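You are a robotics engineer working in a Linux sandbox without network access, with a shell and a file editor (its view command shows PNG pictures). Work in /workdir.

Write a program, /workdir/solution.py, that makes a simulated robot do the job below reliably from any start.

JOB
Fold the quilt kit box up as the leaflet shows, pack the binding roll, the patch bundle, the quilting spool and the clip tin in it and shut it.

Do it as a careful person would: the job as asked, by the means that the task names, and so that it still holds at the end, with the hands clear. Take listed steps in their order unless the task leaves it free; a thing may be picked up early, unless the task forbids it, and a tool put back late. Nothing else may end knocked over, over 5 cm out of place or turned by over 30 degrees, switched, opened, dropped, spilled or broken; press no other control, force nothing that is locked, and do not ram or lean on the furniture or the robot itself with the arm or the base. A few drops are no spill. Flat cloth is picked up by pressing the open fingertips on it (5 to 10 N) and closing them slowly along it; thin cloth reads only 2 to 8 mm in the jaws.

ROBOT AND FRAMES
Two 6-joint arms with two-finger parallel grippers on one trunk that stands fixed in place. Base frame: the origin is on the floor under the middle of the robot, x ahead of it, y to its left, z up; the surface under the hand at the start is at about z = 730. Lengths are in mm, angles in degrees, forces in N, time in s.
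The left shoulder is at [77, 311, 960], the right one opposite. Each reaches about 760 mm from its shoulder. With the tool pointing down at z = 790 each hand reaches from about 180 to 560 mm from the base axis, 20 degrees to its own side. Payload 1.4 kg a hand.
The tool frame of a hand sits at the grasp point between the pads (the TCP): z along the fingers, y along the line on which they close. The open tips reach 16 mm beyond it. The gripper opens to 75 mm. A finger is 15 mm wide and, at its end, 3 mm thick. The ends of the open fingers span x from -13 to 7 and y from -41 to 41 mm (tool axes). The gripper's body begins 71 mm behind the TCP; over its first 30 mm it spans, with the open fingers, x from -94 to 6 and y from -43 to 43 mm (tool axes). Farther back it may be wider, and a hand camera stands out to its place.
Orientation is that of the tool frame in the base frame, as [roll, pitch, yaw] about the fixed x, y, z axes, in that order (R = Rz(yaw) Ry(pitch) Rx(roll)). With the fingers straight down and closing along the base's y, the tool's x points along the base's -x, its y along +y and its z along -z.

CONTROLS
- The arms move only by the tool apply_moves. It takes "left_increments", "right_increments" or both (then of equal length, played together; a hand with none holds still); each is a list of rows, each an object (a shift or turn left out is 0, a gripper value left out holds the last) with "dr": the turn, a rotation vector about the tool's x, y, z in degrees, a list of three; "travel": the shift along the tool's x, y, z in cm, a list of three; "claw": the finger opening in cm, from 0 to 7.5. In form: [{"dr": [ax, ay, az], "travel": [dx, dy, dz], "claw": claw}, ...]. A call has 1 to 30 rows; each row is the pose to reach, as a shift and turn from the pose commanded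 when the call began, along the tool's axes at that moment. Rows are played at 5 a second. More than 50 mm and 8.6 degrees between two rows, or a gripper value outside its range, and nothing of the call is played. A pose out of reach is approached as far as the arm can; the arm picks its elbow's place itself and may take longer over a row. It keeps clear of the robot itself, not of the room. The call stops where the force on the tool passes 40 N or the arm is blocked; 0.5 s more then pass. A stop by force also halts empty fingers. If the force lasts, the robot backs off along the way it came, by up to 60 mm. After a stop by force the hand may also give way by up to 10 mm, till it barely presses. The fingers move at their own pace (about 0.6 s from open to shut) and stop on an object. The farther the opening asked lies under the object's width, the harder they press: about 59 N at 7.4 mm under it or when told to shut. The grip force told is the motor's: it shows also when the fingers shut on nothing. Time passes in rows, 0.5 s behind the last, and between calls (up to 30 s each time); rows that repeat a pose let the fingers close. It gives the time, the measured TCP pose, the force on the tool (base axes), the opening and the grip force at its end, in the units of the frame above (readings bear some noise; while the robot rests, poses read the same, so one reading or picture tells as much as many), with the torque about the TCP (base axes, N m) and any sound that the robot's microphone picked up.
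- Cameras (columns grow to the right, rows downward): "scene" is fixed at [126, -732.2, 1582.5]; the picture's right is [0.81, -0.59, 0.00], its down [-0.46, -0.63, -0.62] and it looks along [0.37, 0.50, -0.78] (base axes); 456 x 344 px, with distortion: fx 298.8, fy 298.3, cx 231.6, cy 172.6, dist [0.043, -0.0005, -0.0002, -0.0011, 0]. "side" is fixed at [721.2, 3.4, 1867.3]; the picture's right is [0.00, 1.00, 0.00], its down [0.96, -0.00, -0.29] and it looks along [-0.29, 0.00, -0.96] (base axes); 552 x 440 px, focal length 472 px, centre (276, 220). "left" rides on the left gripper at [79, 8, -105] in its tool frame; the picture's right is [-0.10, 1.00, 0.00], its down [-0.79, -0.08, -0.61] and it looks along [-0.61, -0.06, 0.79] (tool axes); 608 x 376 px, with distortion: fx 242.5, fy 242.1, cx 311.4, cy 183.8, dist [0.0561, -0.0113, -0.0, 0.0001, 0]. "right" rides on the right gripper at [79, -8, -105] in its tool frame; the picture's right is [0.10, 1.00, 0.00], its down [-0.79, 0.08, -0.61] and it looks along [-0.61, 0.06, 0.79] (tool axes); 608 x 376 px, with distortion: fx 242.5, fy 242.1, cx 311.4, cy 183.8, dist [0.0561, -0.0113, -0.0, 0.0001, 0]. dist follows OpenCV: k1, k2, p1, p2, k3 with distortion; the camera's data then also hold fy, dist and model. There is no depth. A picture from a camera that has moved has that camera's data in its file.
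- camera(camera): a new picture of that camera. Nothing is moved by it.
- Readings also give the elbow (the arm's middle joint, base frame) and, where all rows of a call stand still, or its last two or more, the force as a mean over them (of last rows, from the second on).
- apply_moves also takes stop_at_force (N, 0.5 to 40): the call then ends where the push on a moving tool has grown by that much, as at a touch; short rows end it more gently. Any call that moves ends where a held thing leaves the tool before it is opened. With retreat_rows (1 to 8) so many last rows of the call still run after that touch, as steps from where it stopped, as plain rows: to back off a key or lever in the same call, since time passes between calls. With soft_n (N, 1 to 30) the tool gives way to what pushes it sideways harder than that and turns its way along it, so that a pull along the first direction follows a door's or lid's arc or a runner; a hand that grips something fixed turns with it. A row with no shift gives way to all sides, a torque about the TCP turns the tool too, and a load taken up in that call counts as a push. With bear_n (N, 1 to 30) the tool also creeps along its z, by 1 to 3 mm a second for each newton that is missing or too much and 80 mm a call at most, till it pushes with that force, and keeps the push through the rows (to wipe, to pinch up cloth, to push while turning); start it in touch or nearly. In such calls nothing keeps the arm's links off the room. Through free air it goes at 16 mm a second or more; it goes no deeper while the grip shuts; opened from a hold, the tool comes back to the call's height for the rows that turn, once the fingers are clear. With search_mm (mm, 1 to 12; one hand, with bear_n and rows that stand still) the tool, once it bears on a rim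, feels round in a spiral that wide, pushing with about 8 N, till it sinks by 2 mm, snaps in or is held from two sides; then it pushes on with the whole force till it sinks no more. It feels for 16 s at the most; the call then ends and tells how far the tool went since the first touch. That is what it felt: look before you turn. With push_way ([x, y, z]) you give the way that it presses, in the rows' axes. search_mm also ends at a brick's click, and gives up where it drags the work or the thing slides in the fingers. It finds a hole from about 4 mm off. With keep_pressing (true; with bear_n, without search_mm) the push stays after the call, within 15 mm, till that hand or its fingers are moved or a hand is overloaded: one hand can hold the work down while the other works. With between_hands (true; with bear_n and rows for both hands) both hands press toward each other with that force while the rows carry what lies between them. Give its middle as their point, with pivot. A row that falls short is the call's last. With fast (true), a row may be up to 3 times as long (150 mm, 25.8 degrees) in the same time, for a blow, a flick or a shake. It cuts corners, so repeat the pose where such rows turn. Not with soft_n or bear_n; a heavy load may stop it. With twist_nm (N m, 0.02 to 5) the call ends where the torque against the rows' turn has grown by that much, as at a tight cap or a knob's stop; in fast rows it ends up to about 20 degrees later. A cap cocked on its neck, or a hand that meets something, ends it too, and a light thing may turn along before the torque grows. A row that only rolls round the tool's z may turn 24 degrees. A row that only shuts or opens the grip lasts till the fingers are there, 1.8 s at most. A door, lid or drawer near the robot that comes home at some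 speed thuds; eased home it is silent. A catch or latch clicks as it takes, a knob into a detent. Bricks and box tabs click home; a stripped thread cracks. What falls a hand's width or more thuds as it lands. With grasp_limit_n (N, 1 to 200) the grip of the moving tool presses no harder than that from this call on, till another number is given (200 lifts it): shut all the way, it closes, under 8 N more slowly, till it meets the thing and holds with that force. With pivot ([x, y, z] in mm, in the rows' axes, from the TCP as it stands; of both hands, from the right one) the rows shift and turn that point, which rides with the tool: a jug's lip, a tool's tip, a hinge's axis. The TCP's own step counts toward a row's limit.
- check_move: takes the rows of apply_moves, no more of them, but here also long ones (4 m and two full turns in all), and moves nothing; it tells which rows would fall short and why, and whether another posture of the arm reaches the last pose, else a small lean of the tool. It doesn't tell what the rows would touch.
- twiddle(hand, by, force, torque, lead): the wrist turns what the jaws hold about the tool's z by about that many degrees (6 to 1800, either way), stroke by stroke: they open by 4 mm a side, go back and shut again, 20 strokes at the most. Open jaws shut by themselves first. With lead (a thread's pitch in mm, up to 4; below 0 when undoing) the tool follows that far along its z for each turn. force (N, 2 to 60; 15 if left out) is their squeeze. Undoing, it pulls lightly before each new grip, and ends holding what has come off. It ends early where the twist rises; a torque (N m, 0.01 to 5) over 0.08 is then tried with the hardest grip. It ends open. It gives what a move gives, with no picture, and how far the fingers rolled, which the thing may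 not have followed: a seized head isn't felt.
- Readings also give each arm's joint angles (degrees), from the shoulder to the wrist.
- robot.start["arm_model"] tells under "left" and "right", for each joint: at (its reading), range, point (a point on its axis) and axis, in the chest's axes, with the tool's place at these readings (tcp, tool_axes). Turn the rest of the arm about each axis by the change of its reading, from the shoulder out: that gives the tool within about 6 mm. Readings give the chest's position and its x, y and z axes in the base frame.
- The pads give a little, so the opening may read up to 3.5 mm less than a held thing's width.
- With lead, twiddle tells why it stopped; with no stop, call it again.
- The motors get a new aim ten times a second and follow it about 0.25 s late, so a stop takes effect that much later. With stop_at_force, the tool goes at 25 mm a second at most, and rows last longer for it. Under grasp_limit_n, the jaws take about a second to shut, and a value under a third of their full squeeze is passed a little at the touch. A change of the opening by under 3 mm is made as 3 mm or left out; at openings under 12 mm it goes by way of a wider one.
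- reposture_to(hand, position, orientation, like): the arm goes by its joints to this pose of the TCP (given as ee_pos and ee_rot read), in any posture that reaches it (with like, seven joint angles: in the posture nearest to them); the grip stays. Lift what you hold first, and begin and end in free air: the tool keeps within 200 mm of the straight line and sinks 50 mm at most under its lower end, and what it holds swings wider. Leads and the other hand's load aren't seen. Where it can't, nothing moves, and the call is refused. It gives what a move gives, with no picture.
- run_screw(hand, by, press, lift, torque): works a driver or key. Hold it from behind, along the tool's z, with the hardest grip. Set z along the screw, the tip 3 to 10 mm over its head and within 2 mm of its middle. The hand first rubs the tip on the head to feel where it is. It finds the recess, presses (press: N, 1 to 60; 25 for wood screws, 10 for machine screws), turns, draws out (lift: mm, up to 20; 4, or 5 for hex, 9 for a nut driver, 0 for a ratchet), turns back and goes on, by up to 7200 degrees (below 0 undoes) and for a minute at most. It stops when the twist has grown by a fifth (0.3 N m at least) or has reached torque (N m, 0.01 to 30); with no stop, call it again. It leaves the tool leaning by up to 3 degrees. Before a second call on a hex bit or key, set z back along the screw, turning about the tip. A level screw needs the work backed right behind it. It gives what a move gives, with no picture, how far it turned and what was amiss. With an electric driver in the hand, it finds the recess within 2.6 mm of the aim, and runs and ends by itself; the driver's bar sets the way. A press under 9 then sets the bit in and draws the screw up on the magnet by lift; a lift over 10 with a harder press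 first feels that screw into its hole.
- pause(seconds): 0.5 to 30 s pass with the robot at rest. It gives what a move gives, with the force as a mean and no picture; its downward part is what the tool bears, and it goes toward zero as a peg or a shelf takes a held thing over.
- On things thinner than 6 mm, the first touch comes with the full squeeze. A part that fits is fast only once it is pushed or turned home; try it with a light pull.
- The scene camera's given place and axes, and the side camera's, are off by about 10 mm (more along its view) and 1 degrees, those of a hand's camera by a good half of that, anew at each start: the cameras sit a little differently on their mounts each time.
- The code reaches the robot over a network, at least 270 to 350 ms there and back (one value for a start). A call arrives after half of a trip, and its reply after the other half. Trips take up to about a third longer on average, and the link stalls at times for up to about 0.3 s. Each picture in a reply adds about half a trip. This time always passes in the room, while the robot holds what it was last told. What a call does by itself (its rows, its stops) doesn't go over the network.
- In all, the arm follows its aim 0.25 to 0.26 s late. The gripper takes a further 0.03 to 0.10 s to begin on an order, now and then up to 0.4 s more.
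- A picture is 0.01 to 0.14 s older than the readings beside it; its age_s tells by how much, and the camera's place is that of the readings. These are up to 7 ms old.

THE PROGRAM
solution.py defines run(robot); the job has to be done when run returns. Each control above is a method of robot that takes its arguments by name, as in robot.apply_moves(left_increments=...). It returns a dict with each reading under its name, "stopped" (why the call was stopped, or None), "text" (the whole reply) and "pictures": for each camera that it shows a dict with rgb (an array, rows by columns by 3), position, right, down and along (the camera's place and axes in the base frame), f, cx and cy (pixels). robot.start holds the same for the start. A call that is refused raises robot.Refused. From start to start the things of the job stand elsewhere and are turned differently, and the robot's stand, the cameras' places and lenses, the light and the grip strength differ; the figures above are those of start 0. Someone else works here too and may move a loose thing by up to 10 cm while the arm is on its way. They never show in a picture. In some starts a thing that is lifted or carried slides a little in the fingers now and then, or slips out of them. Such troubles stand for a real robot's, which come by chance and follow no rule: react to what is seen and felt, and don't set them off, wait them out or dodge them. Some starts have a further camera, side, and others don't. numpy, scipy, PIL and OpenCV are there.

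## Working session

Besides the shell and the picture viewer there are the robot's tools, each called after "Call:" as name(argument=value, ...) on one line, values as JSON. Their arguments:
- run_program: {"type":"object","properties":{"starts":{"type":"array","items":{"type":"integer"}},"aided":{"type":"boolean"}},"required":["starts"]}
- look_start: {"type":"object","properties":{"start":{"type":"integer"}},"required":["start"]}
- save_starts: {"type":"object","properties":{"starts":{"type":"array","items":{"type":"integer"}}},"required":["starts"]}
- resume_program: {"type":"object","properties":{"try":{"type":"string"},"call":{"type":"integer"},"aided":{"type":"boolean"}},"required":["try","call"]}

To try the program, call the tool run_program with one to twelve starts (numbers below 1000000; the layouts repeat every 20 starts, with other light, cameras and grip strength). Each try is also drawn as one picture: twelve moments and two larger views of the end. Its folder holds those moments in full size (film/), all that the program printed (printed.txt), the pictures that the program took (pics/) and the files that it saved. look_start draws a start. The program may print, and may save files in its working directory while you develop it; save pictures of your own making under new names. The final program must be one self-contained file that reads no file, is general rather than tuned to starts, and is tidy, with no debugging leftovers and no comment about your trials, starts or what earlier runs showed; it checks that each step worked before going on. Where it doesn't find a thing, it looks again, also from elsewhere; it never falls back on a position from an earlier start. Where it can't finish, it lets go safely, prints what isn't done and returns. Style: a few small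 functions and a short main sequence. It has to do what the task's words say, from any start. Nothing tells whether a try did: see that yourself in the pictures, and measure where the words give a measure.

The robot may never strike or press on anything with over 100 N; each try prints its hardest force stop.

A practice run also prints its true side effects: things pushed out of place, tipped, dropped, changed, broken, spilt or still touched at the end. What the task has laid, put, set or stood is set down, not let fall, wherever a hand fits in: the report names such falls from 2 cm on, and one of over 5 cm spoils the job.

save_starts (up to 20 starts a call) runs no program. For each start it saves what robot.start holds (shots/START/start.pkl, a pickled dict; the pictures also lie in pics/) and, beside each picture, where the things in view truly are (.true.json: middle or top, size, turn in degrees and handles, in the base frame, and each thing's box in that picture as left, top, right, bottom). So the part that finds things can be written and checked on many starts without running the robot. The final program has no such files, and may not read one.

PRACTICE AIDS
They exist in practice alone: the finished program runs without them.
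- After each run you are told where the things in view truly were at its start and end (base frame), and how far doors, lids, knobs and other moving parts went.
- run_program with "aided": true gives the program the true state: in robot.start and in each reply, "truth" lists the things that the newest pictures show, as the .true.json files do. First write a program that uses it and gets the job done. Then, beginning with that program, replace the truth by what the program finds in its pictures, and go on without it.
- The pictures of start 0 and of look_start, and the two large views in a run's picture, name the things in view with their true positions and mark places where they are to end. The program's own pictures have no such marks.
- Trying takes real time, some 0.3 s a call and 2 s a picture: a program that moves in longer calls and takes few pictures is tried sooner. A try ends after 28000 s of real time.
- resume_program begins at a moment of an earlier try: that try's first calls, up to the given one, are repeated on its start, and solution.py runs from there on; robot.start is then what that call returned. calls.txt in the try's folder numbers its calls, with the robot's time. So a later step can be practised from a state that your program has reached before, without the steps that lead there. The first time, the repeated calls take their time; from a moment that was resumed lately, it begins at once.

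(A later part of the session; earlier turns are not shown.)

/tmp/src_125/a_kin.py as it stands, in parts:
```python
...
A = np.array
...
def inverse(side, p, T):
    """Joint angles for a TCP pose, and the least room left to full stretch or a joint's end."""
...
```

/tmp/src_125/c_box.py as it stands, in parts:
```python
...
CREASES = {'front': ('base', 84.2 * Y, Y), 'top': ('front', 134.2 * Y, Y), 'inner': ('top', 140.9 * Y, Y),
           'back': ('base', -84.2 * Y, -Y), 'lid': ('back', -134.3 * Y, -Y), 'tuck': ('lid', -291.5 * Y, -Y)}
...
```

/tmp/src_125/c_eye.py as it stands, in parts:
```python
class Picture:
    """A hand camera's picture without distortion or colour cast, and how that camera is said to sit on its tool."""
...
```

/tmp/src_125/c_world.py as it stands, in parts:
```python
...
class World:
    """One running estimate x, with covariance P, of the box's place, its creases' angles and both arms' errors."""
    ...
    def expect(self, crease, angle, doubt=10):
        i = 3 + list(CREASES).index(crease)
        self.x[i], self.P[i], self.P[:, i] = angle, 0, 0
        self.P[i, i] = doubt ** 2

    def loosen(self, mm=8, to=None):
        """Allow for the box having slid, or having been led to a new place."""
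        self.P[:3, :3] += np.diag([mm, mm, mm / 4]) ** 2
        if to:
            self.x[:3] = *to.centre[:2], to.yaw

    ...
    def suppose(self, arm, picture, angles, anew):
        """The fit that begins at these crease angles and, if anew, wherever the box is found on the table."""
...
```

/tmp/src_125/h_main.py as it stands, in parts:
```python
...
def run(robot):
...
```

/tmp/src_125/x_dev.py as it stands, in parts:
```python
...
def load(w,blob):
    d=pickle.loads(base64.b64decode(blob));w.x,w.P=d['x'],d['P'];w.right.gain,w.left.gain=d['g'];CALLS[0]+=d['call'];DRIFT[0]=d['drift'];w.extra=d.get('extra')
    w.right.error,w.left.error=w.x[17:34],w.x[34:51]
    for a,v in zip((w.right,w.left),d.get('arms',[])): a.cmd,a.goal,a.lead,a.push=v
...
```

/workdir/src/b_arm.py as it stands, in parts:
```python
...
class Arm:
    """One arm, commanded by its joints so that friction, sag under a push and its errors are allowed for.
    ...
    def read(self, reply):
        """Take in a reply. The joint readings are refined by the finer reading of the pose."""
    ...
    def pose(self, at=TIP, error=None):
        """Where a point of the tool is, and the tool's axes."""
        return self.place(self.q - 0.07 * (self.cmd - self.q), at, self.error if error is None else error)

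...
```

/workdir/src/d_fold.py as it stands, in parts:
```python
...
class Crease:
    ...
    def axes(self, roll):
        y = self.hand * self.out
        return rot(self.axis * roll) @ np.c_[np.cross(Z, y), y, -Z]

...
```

View /workdir/m.jpg

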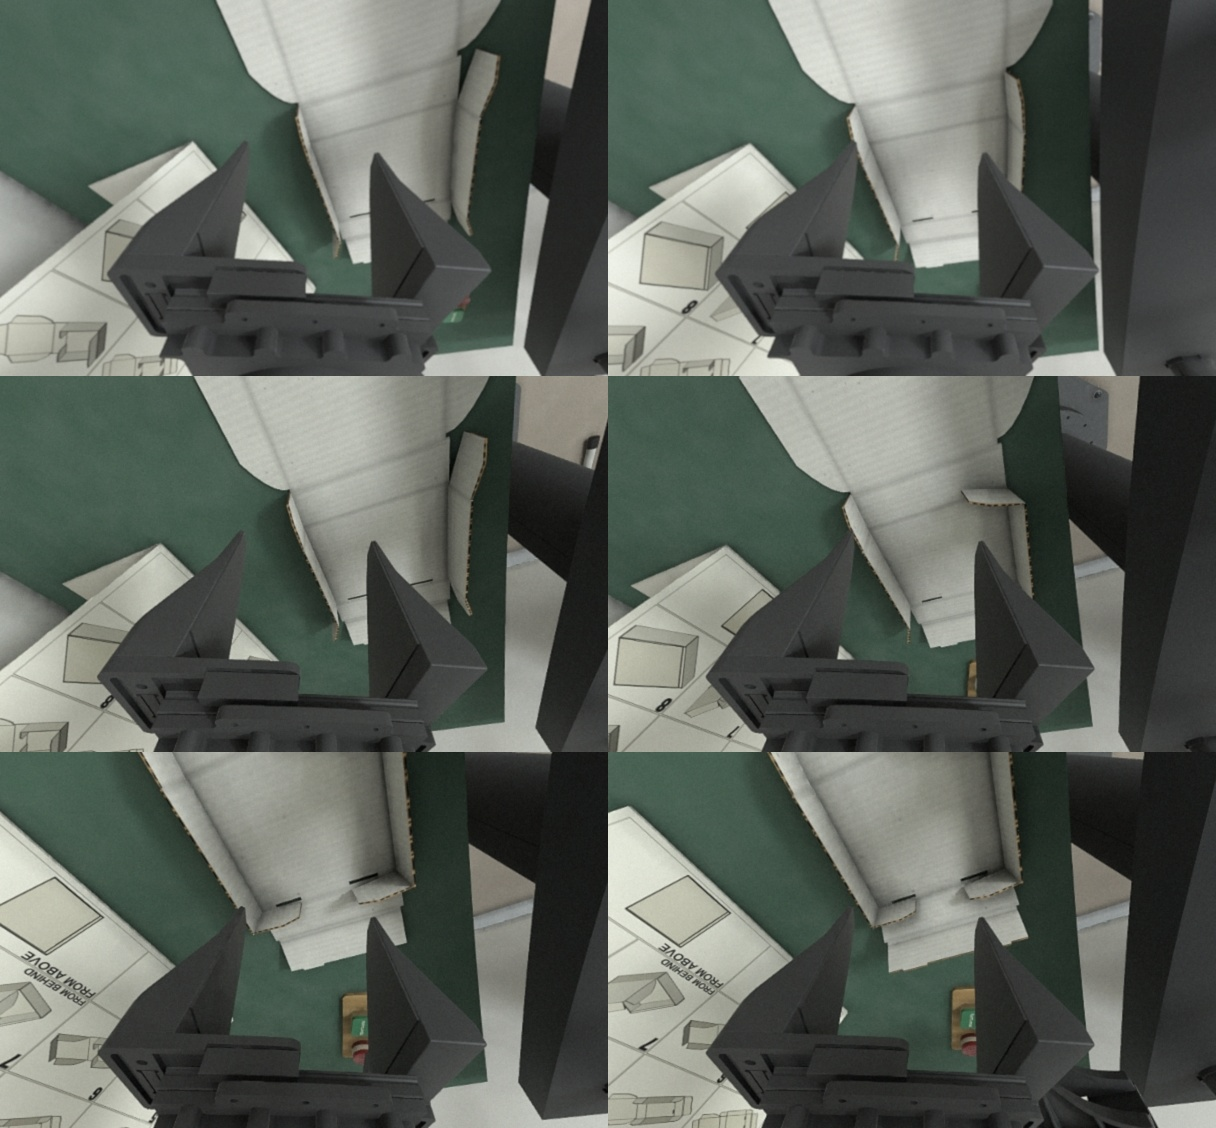

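```bash
cd /workdir && cat > off.py <<'E'
import glob,pickle,json,sys
exec(''.join(open(f).read() for f in sorted(glob.glob('/workdir/src/[a-h]_*.py'))))
np.set_printoptions(precision=1,suppress=True,linewidth=170)
def fake(run,name):
    side=name.split('_')[1];d=json.load(open(f'runs/{run}/pics/{name}.json'));d['rgb']=cv2.imread(f'runs/{run}/pics/{name}.png')[...,::-1].copy()
    s=pickle.load(open(f'shots/{int(run.split("start")[1])%20}/start.pkl','rb'))
    R=Rotation.from_euler('xyz',s[side+'_ee_rot'],degrees=True).as_matrix();P=Picture(s['pictures'][side],A(s[side+'_ee_pos']),R)
    R=Rotation.from_matrix(np.c_[d['right'],d['down'],d['along']]@P.axes.T).as_matrix();p=A(d['position'])-R@P.lens
    a=Arm.__new__(Arm);a.side=side;a.q=a.cmd=inverse(side,p,R)[0];a.opening=75;a.error=np.zeros(17)
    return a,Picture(d,p,R)
def world(ck):
    d=pickle.load(open('runs/'+ck,'rb'));w=World.__new__(World);w.x,w.P=d['x'].copy(),d['P'].copy();return w
E
cat > t.py <<'E'
from off import *
for s,names in((1106,'189_right 193_right 207_right 219_right 224_left 228_left 231_left 234_left 267_right 291_right 333_right'),(1021,'202_right 206_right 220_right 234_right 239_left 243_left 246_left 249_left 282_right 306_right')):
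  for n in names.split():
    w=world(f'126_start{s}/ck_2.pkl');a,pic=fake(f'125_start{s}',n);w.loosen(20)
    for k in CREASES:
        if 'ear' in k: w.expect(k,-19,8)
    w.expect('inner',25,10)
    x,P,b,d=w.suppose(a,pic,{},True);print(s,n,x[:3],b,d,a.pose()[0].round())
E
python3 t.py; grep -a "look l" runs/126_start1106/out.txt runs/126_start1021/out.txt| sed 's/  */ /g' | cut -c14-120
```

```text
1106 189_right [ 378.3 -216.3   -0. ] 99 4 [ 398. -289.  899.]
1106 193_right [ 379.2 -214.9    0.2] 84 0 [371. -39. 800.]
1106 207_right [ 379.2 -213.9    0.1] 79 0 [371. -35. 802.]
1106 219_right [ 378.8 -213.2    0.1] 77 0 [370. -36. 800.]
1106 224_left [ 379.  -213.4   -0.1] 176 0 [290. -23. 901.]
1106 228_left [ 378.6 -213.4    0.1] 99 0 [352. -47. 861.]
1106 231_left [ 378.3 -212.6    0. ] 146 5 [361. -41. 865.]
1106 234_left [ 379.1 -212.9    0. ] 159 1 [ 328. -113.  867.]
1106 267_right [ 337.3 -192.7   -5.3] 131 0 [ 395. -370.  898.]
1106 291_right [ 334.1 -196.8   -5.1] 102 24 [ 341. -347.  899.]
1106 333_right [ 334.7 -199.1   -5. ] 46 29 [ 353. -184.  898.]
1021 202_right [ 378.9 -215.9    0.4] 84 3 [ 376. -290.  897.]
1021 206_right [ 379.  -212.8    0.6] 78 0 [349. -44. 797.]
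1021 220_right [ 379.  -211.7    0.4] 76 0 [351. -43. 797.]
1021 234_right [ 378.2 -212.5    0.3] 62 0 [351. -40. 796.]
1021 239_left [ 378.1 -212.1    0.1] 160 0 [289. -24. 901.]
1021 243_left [ 378.4 -212.2    0.4] 102 0 [346. -40. 852.]
1021 246_left [ 378.2 -212.6    0.5] 94 1 [356. -21. 847.]
1021 249_left [ 378.7 -211.4    0.4] 145 1 [315. -91. 851.]
1021 282_right [ 335.  -189.    -7.4] 108 0 [ 375. -364.  897.]
1021 306_right [ 339.2 -186.6  -11.7] 96 1 [ 312. -339.  897.]
t1106/out.txt:184 look l 177 1 [ 375.7 -210.3 0.9] moved [-4.5 1.1 0.3] d [ 4.6 -1.3 -0.9] inner=31(28)
t1106/out.txt:187 look l 104 1 [ 376.8 -215.5 0.3] moved [ 1.2 -5.1 -0.6] d [ 3.5 3.9 -0.3] inner=31(28)
t1106/out.txt:190 look l 128 5 [ 377.8 -214.6 0.3] moved [ 1. 0.8 -0. ] d [ 2.5 3.1 -0.3] inner=31(28)
t1106/out.txt:193 look l 152 0 [ 377.7 -214.2 0.1] moved [-0.1 0.4 -0.2] d [ 2.6 2.6 -0.2] inner=31(28)
t1106/out.txt:717 look l 35 0 [ 366.4 -123.6 -2.5] moved [ 3. 0.3 -0.1] d [0.9 5.1 0.1] top=89(83) inner=89
t1021/out.txt:202 look l 162 1 [ 379.8 -211.4 0.9] moved [ 1.4 -0.7 -0. ] d [-1.6 1. 0.1] inner=31(28) back
t1021/out.txt:205 look l 104 1 [ 379.8 -212.1 0.8] moved [-0.1 -0.7 -0.1] d [-1.5 1.7 0.2] inner=31(28) bac
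t1021/out.txt:208 look l 108 5 [ 379.5 -211.9 0.8] moved [-0.3 0.2 -0. ] d [-1.2 1.5 0.2] inner=31(28) back
t1021/out.txt:211 look l 144 1 [ 379.7 -212.1 0.7] moved [ 0.2 -0.2 -0.1] d [-1.4 1.7 0.4] inner=32(28)
```

```bash
cd /workdir && r=125_start1150; grep camera runs/$r/calls.txt | tail -22 | cut -d' ' -f1,2 | tr '\n' ','; tail -1 runs/$r/calls.txt; ls runs/$r/pics/*.png | tail -22 | xargs -n1 basename | sed 's/.png//; s/ight//; s/eft//' | tr '\n' ' '; ls runs/$r/film | tail -4; python3 - <<'E'
import cv2,numpy as np,glob
fs=sorted(glob.glob('runs/125_start1150/pics/*.png'))
ims=[cv2.imread(f) for f in fs[-3:]]+[cv2.imread([f for f in fs if 'right' in f][-2])]
cv2.imwrite('m.jpg',np.vstack([np.hstack(ims[:2]),np.hstack(ims[2:4])]))
E
```

```text
471 959.0,484 985.3,502 1043.3,505 1049.0,518 1073.9,531 1098.6,546 1144.3,549 1149.9,563 1174.0,615 1256.9,620 1266.9,624 1271.4,629 1277.2,647 1307.8,653 1315.1,670 1343.9,676 1351.1,694 1383.6,700 1391.1,717 1423.2,720 1427.9,817 1594.5,817 1594.5 s camera
527_r 540_r 560_r 563_r 576_r 590_r 605_r 608_l 623_r 676_r 681_l 685_l 690_l 709_l 715_l 732_l 739_l 757_l 763_l 781_l 784_l 883_r 08_937s.png
09_1097s.png
10_1351s.png
11_1595s.png
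```

View /workdir/m.jpg

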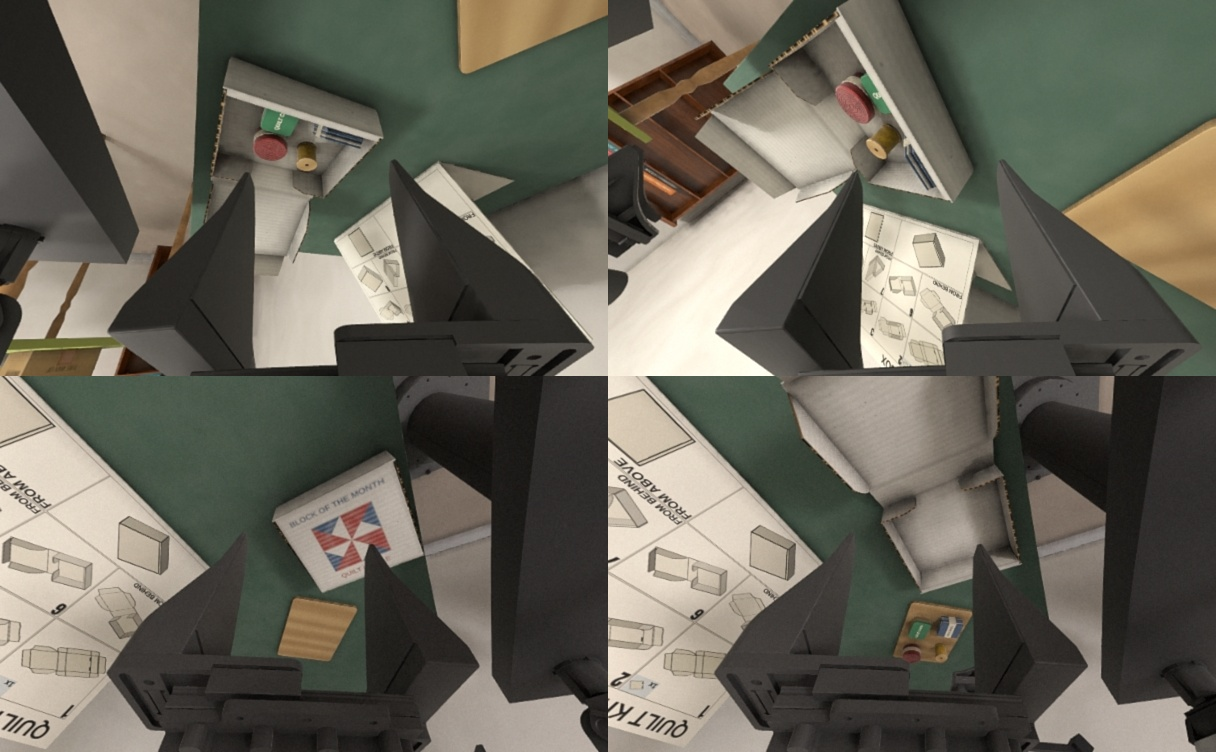

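```bash
cd /workdir && ls && wc -l src/* && cat mk.sh rs.sh q.sh r.sh ed.py
```

```text
__pycache__
an1.py
an2.py
an3.py
an4.py
an5.py
an6.py
avg.png
bodyfit.py
clear.py
e.py
e2.py
ed.py
fin.py
final_125.py
kin.py
lay.py
lg.py
lg2.py
lg3.py
lib0.py
lib1.py
m.jpg
m.png
m1.txt
m2.png
m_shut.txt
main.txt
mk.sh
mont.py
mv.py
off.py
p.sh
pics
q.sh
r.sh
rect.py
rect2.py
rl.sh
rs.sh
runs
shots
solution.py
src
start0
t.py
top.py
truthlib.py
vis0.py
  110 src/a_kin.py
  210 src/b_arm.py
   80 src/c_box.py
  109 src/c_eye.py
   77 src/c_things.py
  102 src/c_world.py
  196 src/d_fold.py
  186 src/e_walls.py
  189 src/f_lid.py
  158 src/g_pack.py
  149 src/h_main.py
   85 src/x_dev.py
 1651 total
#!/bin/bash
# ./mk.sh [checkpoint.pkl] < main
cd /workdir; (cat src/[a-x]_*.py; if [ -n "$1" ]; then echo "BLOB='$(base64 -w0 $1)'"; else echo "BLOB=None"; fi; cat) > solution.py; python3 -m py_compile solution.py
#!/bin/bash
# rs.sh first last ckname run... : one build that resumes any of the runs (picks the checkpoint by arm pose)
cd /workdir; f=$1; l=$2; ck=$3; shift 3
python3 - "$ck" "$@" <<'P' > /tmp/blobs.txt
import sys,base64
print('BLOBS=',[base64.b64encode(open(f'runs/{r}/ck_{sys.argv[1]}.pkl','rb').read()).decode() for r in sys.argv[2:]])
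P
(cat /tmp/blobs.txt; cat <<P
run0=run
def run(robot):
    global BLOB
    q=np.r_[np.delete(robot.start['right_joint angles'],2),np.delete(robot.start['left_joint angles'],2)]
    BLOB=min(BLOBS,key=lambda b:norm(np.concatenate([a[1] for a in pickle.loads(base64.b64decode(b))['arms']])-q))
    print('blob',BLOBS.index(BLOB));run0(robot)
def main(w): steps(w,$f,$l)
P
) | ./mk.sh
#!/bin/bash
# q.sh N : summary of the last N runs ; q.sh run from to [width]: calls from..to of that run
cd /workdir
if [ $# -le 1 ]; then for d in $(ls -d runs/* | tail -${1:-1}); do echo "== $d $(grep MARK $d/out.txt | cut -d' ' -f3 | tr '\n' ' ')"; grep 'DONE' $d/out.txt | tail -1; grep 'FAILED\|^!\|REACH' $d/out.txt | grep -v click | sed -e 's/  */ /g; s/\[ /[/g' | cut -c1-170 | tail -5; tail -3 $d/printed.txt | grep -v FAILED | cut -c1-200; done
else sed -e 's/  */ /g; s/\[ /[/g; s/front ear/fe/g; s/back ear/be/g; s/\. / /g; s/\.\]/]/g' runs/$1/out.txt | awk -v a=$2 -v b=$3 '{ if ($1 ~ /^[0-9]+$/) n=$1; else if ($1=="want") n+=1; if (n>=a && n<=b) print }' | cut -c1-${4:-150}; fi
#!/bin/bash
# r.sh run from to [width]: like q.sh but without forces / opening
./q.sh $1 $2 $3 400 | sed -e 's/ w 0.0 g [0-9]*//; s/\.[0-9]\([] ]\)/\1/g; s/; the commanded pose.*//' | cut -c1-${4:-140}
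def sub(f,a,b):
    f='/workdir/src/'+f+'.py';s=open(f).read();assert s.count(a)==1,(f,a,s.count(a));open(f,'w').write(s.replace(a,b))
def fn(f,name,new):
    """replace top-level function"""
    import re
    f='/workdir/src/'+f+'.py';s=open(f).read();m=re.search(r'^def '+name+r'\(.*?(?=^\S|\Z)',s[s.index('\ndef '+name+'(')+1:].replace('def ','def ',1),re.S|re.M)
    a=s.index('\ndef '+name+'(')+1;rest=s[a:];k=re.search(r'\n(?=\S)',rest);b=a+(k.end() if k else len(rest))
    open(f,'w').write(s[:a]+(new.strip('\n')+('\n\n\n' if k else '\n') if new else '')+s[b:])
```

```bash
cd /workdir && cat src/a_kin.py src/b_arm.py
```

```text
"""Folds the quilt kit box up, packs the four things in it and shuts it.

Lengths are in mm, angles in degrees and forces in N.
"""
import re
from contextlib import suppress

import cv2
import numpy as np
from scipy.linalg import block_diag
from scipy.optimize import least_squares
from scipy.spatial.transform import Rotation

# ---- The arms ----

A = np.array
X, Y, Z = np.eye(3)
TABLE = 730.0
TIP = A([0, 0, 17.0])  # the fingers' ends, from the TCP
WRIST = A([44, 0, 166.3])  # the TCP, from the wrist
DOWN = np.diag([-1.0, 1, -1])
SIGN = {'right': 1, 'left': -1}
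LOW = A([-148, -88, 2, -88, 2, -118.0])
HIGH = A([173, 118, 175, 88, 178, 118.0])
STIFF = A([1.4, 1.4, 1.4, 0.22, 0.2, 0.2])  # N m for each degree that a motor trails its command
FLEX = A([0, 0, 0.11, 0.44, 0.44, 0.44])  # degrees of sag for each N m, which the readings don't show


def sin(a):
    return np.sin(np.radians(a))


def cos(a):
    return np.cos(np.radians(a))


def atan(y, x):
    return np.degrees(np.arctan2(y, x))


def norm(v):
    return np.linalg.norm(v, axis=-1)


def rot(v):
    """Rotation matrix of a rotation vector in degrees."""
    return cv2.Rodrigues(np.radians(A(v, float)))[0]


def unrot(R):
    return np.degrees(Rotation.from_matrix(R).as_rotvec())


def heading(a):
    return A([cos(a), sin(a), 0])


def tool(yaw, tilt=0, toward=None):
    """Tool pointing down and turned by yaw, its tip then swung by tilt toward a heading."""
    toward = yaw if toward is None else toward
    return rot(-tilt * heading(toward + 90)) @ rot(yaw * Z) @ DOWN


def between(R0, R1, k):
    """Tool axes part of the way from R0 to R1, turning so that the wrist never passes its back side."""
    parts = []
    for R in (R0, R1):
        tilt = np.cross(-Z, R[:, 2])
        tilt *= atan(norm(tilt), -R[2, 2]) / max(norm(tilt), 1e-9)
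        parts.append(np.r_[tilt, atan(*(rot(-tilt) @ R @ DOWN)[1::-1, 0])])
    v = parts[0] + (parts[1] - parts[0]) * k
    return rot(v[:3]) @ rot(v[3] * Z) @ DOWN


def shoulder(side):
    return A([60, -300.0 * SIGN[side], 960])


def chain(side, q):
    """Joint origins, joint axes, TCP and tool axes of an arm."""
    s, base = SIGN[side], shoulder(side)
    R = rot(s * q[0] * Z)
    p1 = base + 20 * R[:, 0]
    p2 = p1 + R @ rot(q[1] * Y) @ [0, 0, 264]
    p3 = p2 + R @ rot((q[1] + q[2]) * Y) @ [-60, 0, 245]
    R4 = R @ rot((q[1] + q[2] + q[3]) * Y)
    wrist = p3 + 74 * R4[:, 2]
    T = R4 @ rot(s * (q[4] - 90) * X) @ rot(s * q[5] * Z)
    axes = A([s * Z, R[:, 1], R[:, 1], R[:, 1], s * R4[:, 0], s * T[:, 2]])
    return A([base, p1, p2, p3, wrist, wrist]), axes, wrist + T @ WRIST, T


def forward(side, q):
    return chain(side, q)[2:]


def inverse(side, p, T):
    """Joint angles for a TCP pose, and the least room left to full stretch or a joint's end."""
    s, w = SIGN[side], p - T @ WRIST - shoulder(side)
    a = atan(w[1], w[0])
    M = rot(-a * Z) @ T
    pitch = atan(M[0, 2], M[2, 2]) % 360
    r, h = np.hypot(w[0], w[1]) - 20 - 74 * sin(pitch), w[2] - 74 * cos(pitch)
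    d, upper, fore = np.hypot(r, h), 264, np.hypot(60, 245)
    bend = np.degrees(np.arccos(np.clip((d * d - upper ** 2 - fore ** 2) / (2 * upper * fore), -1, 1)))
    q2 = atan(r, h) - atan(fore * sin(bend), upper + fore * cos(bend))
    q3 = bend + atan(60, 245)
    q5 = 90 - s * np.degrees(np.arcsin(np.clip(M[1, 2], -1, 1)))
    q = A([s * a, q2, q3, pitch - q2 - q3, q5, s * atan(M[1, 0], M[1, 1])])
    return q, min(upper + fore - d, (q - LOW).min(), (HIGH - q).min())


def gravity(side, q):
    """Torques that the arm's own weight puts on its joints."""
    points, axes, _, T = chain(side, q)
    masses = ((1, 1.5, points[1:3].mean(0)), (2, 1.0, points[2:4].mean(0)), (3, 0.8, points[4]),
              (5, 0.8, points[4] + T @ [10, 0, 70]))
    return sum(-9.8e-3 * kg * np.cross(axes, at - points)[:, 2] * (np.arange(6) <= link) for link, kg, at in masses)


def drag(side, q):
    """How far friction lets each joint trail its command: rising (row 0) and falling (row 1)."""
    g2, g3 = abs(gravity(side, q)[1:3])
    return A([[0.3, 0.3 + 0.09 * g2, 0.1 + 0.15 * g3, 0.7, 0.8, 0.75],
              [0.3, 0.45 + 0.11 * g2, 0.15 + 0.2 * g3, 0.8, 0.8, 0.75]])


class Arm:
    """One arm, commanded by its joints so that friction, sag under a push and its errors are allowed for.

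    The errors: six joint offsets, the shift and lean of its foot, the shift and turn of its camera.
    """

    def __init__(self, robot, side):
        self.robot, self.side = robot, side
        self.error, self.gain, self.clicks = np.zeros(17), np.ones((2, 6)), 0
        self.read(robot.start)
        self.halt(self.q)
        self.restart()

    def read(self, reply):
        """Take in a reply. The joint readings are refined by the finer reading of the pose."""
        side = self.side
        self.reply, self.opening = reply, reply[side + '_opening']
        self.squeeze = reply[side + '_gripper_force']
        self.clicks += str(reply.get('heard')).count('click')
        q = np.delete(A(reply[side + '_joint angles']), 2)
        points, axes, p, R = chain(side, q)
        seen = Rotation.from_euler('xyz', reply[side + '_ee_rot'], degrees=True).as_matrix()
        J = np.r_[np.radians(np.cross(axes, p - points)).T, axes.T, np.eye(6)]
        error = np.r_[reply[side + '_ee_pos'] - p, unrot(seen @ R.T), np.zeros(6)]
        self.q = q + np.linalg.lstsq(J, error, rcond=None)[0]

    def halt(self, cmd):
        """Forget the last move: the arm stands under this command, without a load."""
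        self.cmd, self.goal, self.lead, self.push = cmd, self.q, np.zeros(6), np.zeros(3)

    def restart(self):
        """Make the place where the arm stands its commanded one."""
        q, (p, R) = self.q, forward(self.side, self.q)
        angles = Rotation.from_matrix(R).as_euler('xyz', degrees=True)
        with suppress(self.robot.Refused):
            self.read(self.robot.reposture_to(hand=self.side, position=p.tolist(), orientation=angles.tolist(),
                                              like=np.insert(q, 2, 0).tolist()))
            self.halt(q)

    def place(self, q, at, error):
        p, R = forward(self.side, q + error[:6] + FLEX * gravity(self.side, q))
        foot, lean = shoulder(self.side), rot([*error[9:11], 0])
        return foot + error[6:9] + lean @ (p + R @ at - foot), lean @ R

    def pose(self, at=TIP, error=None):
        """Where a point of the tool is, and the tool's axes."""
        return self.place(self.q - 0.07 * (self.cmd - self.q), at, self.error if error is None else error)

    def aim(self, at=TIP):
        """Where a point of the tool was last sent, and the tool's axes."""
        return self.place(self.goal, at, self.error)

    def solve(self, p, R, at=TIP):
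        """Joint readings that bring a point of the tool to a place, and the room left to the joints' ends."""
        foot, lean = shoulder(self.side), rot([*self.error[9:11], 0])
        q = inverse(self.side, foot + (p - R @ at - foot - self.error[6:9]) @ lean, lean.T @ R)
        return q[0] - self.error[:6] - FLEX * gravity(self.side, q[0]), q[1]

    def lag(self, q, lead):
        """How far the joints trail when they move in the directions of lead."""
        d = drag(self.side, q) * self.gain
        return lead * np.where(lead > 0, d[0], d[1])

    def learn(self, moved):
        """Update the friction of the joints that have just moved through free air."""
        d = drag(self.side, self.q)
        for j in np.flatnonzero(moved):
            k = int(self.lead[j] < 0)
            seen = (self.cmd[j] - self.q[j]) * np.sign(self.lead[j]) / d[k, j]
            self.gain[k, j] += 0.5 * (np.clip(seen, 0.4, 1.8) - self.gain[k, j])

    def increments(self, rows):
        """Rows of joint commands and openings, in the form that the robot takes."""
        (p0, R0), steps = forward(self.side, self.cmd), []
        for cmd, claw in rows:
            p, R = forward(self.side, cmd)
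            steps.append({'dr': unrot(R0.T @ R).tolist(), 'travel': (R0.T @ (p - p0) / 10).tolist()})
            if claw is not None:
                steps[-1]['claw'] = float(np.clip(claw, 0, 75)) / 10
        return {self.side + '_increments': steps}

    def short_steps(self, rows):
        """The rows, with more between them where a step would be too long."""
        steps, last = [], self.cmd
        for cmd, claw in rows:
            (p0, R0), (p1, R1) = forward(self.side, last), forward(self.side, cmd)
            n = int(max(norm(p1 - p0) / 46, norm(unrot(R0.T @ R1)) / 7.8, abs(cmd - last).max() / 14)) + 1
            steps += [(last + (cmd - last) * (i + 1) / n, claw) for i in range(n)]
            last = cmd
        return steps

    def play(self, cmds, claws, **options):
        """Play joint commands, one or more rows each. False if the robot cut them short."""
        rows = self.short_steps(zip(cmds, claws))
        while rows:
            self.read(self.robot.apply_moves(**self.increments(rows[:30]), **options))
            note(self, rows[:30][-1][0])
            stop = re.search(r'stopped in row (\d+)', self.reply['text'])
            short = re.search(r'out of reach.*?row (\d+):.*?short by ([\d.]+) mm and ([\d.]+)', self.reply['text'])
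            if stop and 'held thing' in self.reply['text']:
                self.cmd = self.q
                rows = self.short_steps(rows[int(stop[1]) - 1:])
            elif self.reply['stopped']:
                self.halt(self.q)
                return False
            elif short:
                before, after = ([self.cmd] + [cmd for cmd, _ in rows])[int(short[1]) - 1:][:2]
                (p0, R0), (p, R) = forward(self.side, before), forward(self.side, after)
                left = (float(short[2]) + 3 * float(short[3])) / (norm(p - p0) + 3 * norm(unrot(R0.T @ R)) + 0.01)
                self.halt(after + (before - after) * min(left, 1))
                return False
            else:
                self.cmd, rows = rows[:30][-1][0], rows[30:]
        return True

    def plan(self, stops, at, claw=None, step=30, turn=6):
        """Joint commands and openings that lead a point of the tool through stops (place, axes, force, opening).

        A stop may leave out the force. With an opening, the fingers follow it and 'at' is a function of it.
        """
        width = self.opening
        point = at if callable(at) else lambda w: at
        (p0, R0), f0 = self.aim(point(width)), self.push
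        run, cmds, claws = np.zeros(6), [], []
        for p1, R1, *rest in stops:
            f1 = rest[0] + np.zeros(3) if rest else np.zeros(3)
            w1 = rest[1] if len(rest) > 1 else width
            swing = 2 * norm(unrot(R0.T @ between(R0, R1, 0.5)))
            n = int(max(norm(p1 - p0) / step, swing / turn, norm(f1 - f0) / 4, abs(w1 - width) / 8) - 0.01) + 1
            for k in np.arange(1, n + 1) / n:
                p, w = p0 + (p1 - p0) * k, width + (w1 - width) * k
                q = self.solve(p, between(R0, R1, k), point(w))[0]
                points, axes = chain(self.side, q + self.error[:6])[:2]
                torque = np.cross(axes, p - points) @ (f0 + (f1 - f0) * k) / 1000
                d = q - self.goal
                run = np.where(run * d > 0, run + d, d)
                self.lead, self.goal = np.clip(self.lead + d / 0.15, -1, 1), q
                cmds.append(np.clip(q + 0.93 * self.lag(q, self.lead) + torque / STIFF, LOW + 0.5, HIGH - 0.5))
                claws.append(w if len(rest) > 1 else claw)
            p0, R0, f0, width = p1, R1, f1, w1
        self.push = f0
        return cmds, claws, run

    def move(self, *stops, at=TIP, claw=None, step=30, turn=6, hold=1, free=False, **options):
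        """Lead a point of the tool through stops (see plan); free says that it touches nothing. False if cut short."""
        (cmds, claws, run), start = self.plan(stops, at, claw, step, turn), self.q
        done = self.play(cmds + cmds[-1:] * hold, claws + claws[-1:] * hold, **options)
        if done and free:
            self.learn((abs(run) > 0.6) & (abs(self.q - start) > 0.2) & (abs(self.lead) > 0.9))
        return done

    def feel(self, at, most):
        """Take what a point of the tool has fallen short by as a change of the load on it. Gives that way."""
        at = at(self.opening) if callable(at) else at
        here = self.pose(at)[0]
        points, axes = chain(self.side, self.q + self.error[:6])[:2]
        J, short = np.cross(axes, here - points), self.aim(at)[0] - here
        push = self.push + 0.7 * np.linalg.solve(np.radians(J.T) @ (J / STIFF[:, None]) / 1000 + 0.3 * np.eye(3), short)
        self.push = push * min(1, most / max(norm(push), 1))
        return short

    def bear(self, p, R, *opening, at=TIP, most=12, more=0, **options):
        """Go to a stop against a load."""
        self.move((p, R, self.push + more, *opening), at=at, **options)
        return self.feel(at, most)

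    def settle(self, within=1.0):
        """In free air, work off what friction has left of the last move."""
        for _ in range(3):
            (p, R), (p1, R1) = self.pose(), self.aim()
            if norm(p - p1) < within and norm(unrot(R.T @ R1)) < within:
                return
            error, start = self.goal - self.q, self.q
            way, off = np.sign(error), abs(error) > [0.05, 0.06, 0.06, 0.12, 0.15, 0.3]
            lag = abs(self.lag(self.goal, way))
            lead = np.maximum(0.8 * lag, np.minimum((self.cmd - self.q) * way, 1.5 * lag) - 0.25 * abs(error))
            cmd, self.lead = np.where(off, self.goal + way * lead, self.cmd), np.where(off, way, self.lead)
            self.play([(self.cmd + cmd) / 2, cmd, cmd], [None] * 3)
            self.learn(off & ((self.q - start) * way > 0.12))

    def reaches(self, *stops, at=TIP):
        """Whether the robot lets a point of the tool go through these stops."""
        rows = [(self.solve(p, R, at)[0], None) for p, R in stops]
        return 'would fall short' not in self.robot.check_move(**self.increments(rows))['text']

    def grip(self, width, force=200):
        self.play([self.cmd] * 2, [width] * 2, grasp_limit_n=float(force))

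    def wait(self, seconds):
        self.read(self.robot.pause(seconds=seconds))

    def picture(self):
        return Picture(self.robot.camera(camera=self.side)['pictures'][self.side], *forward(self.side, self.q))
```

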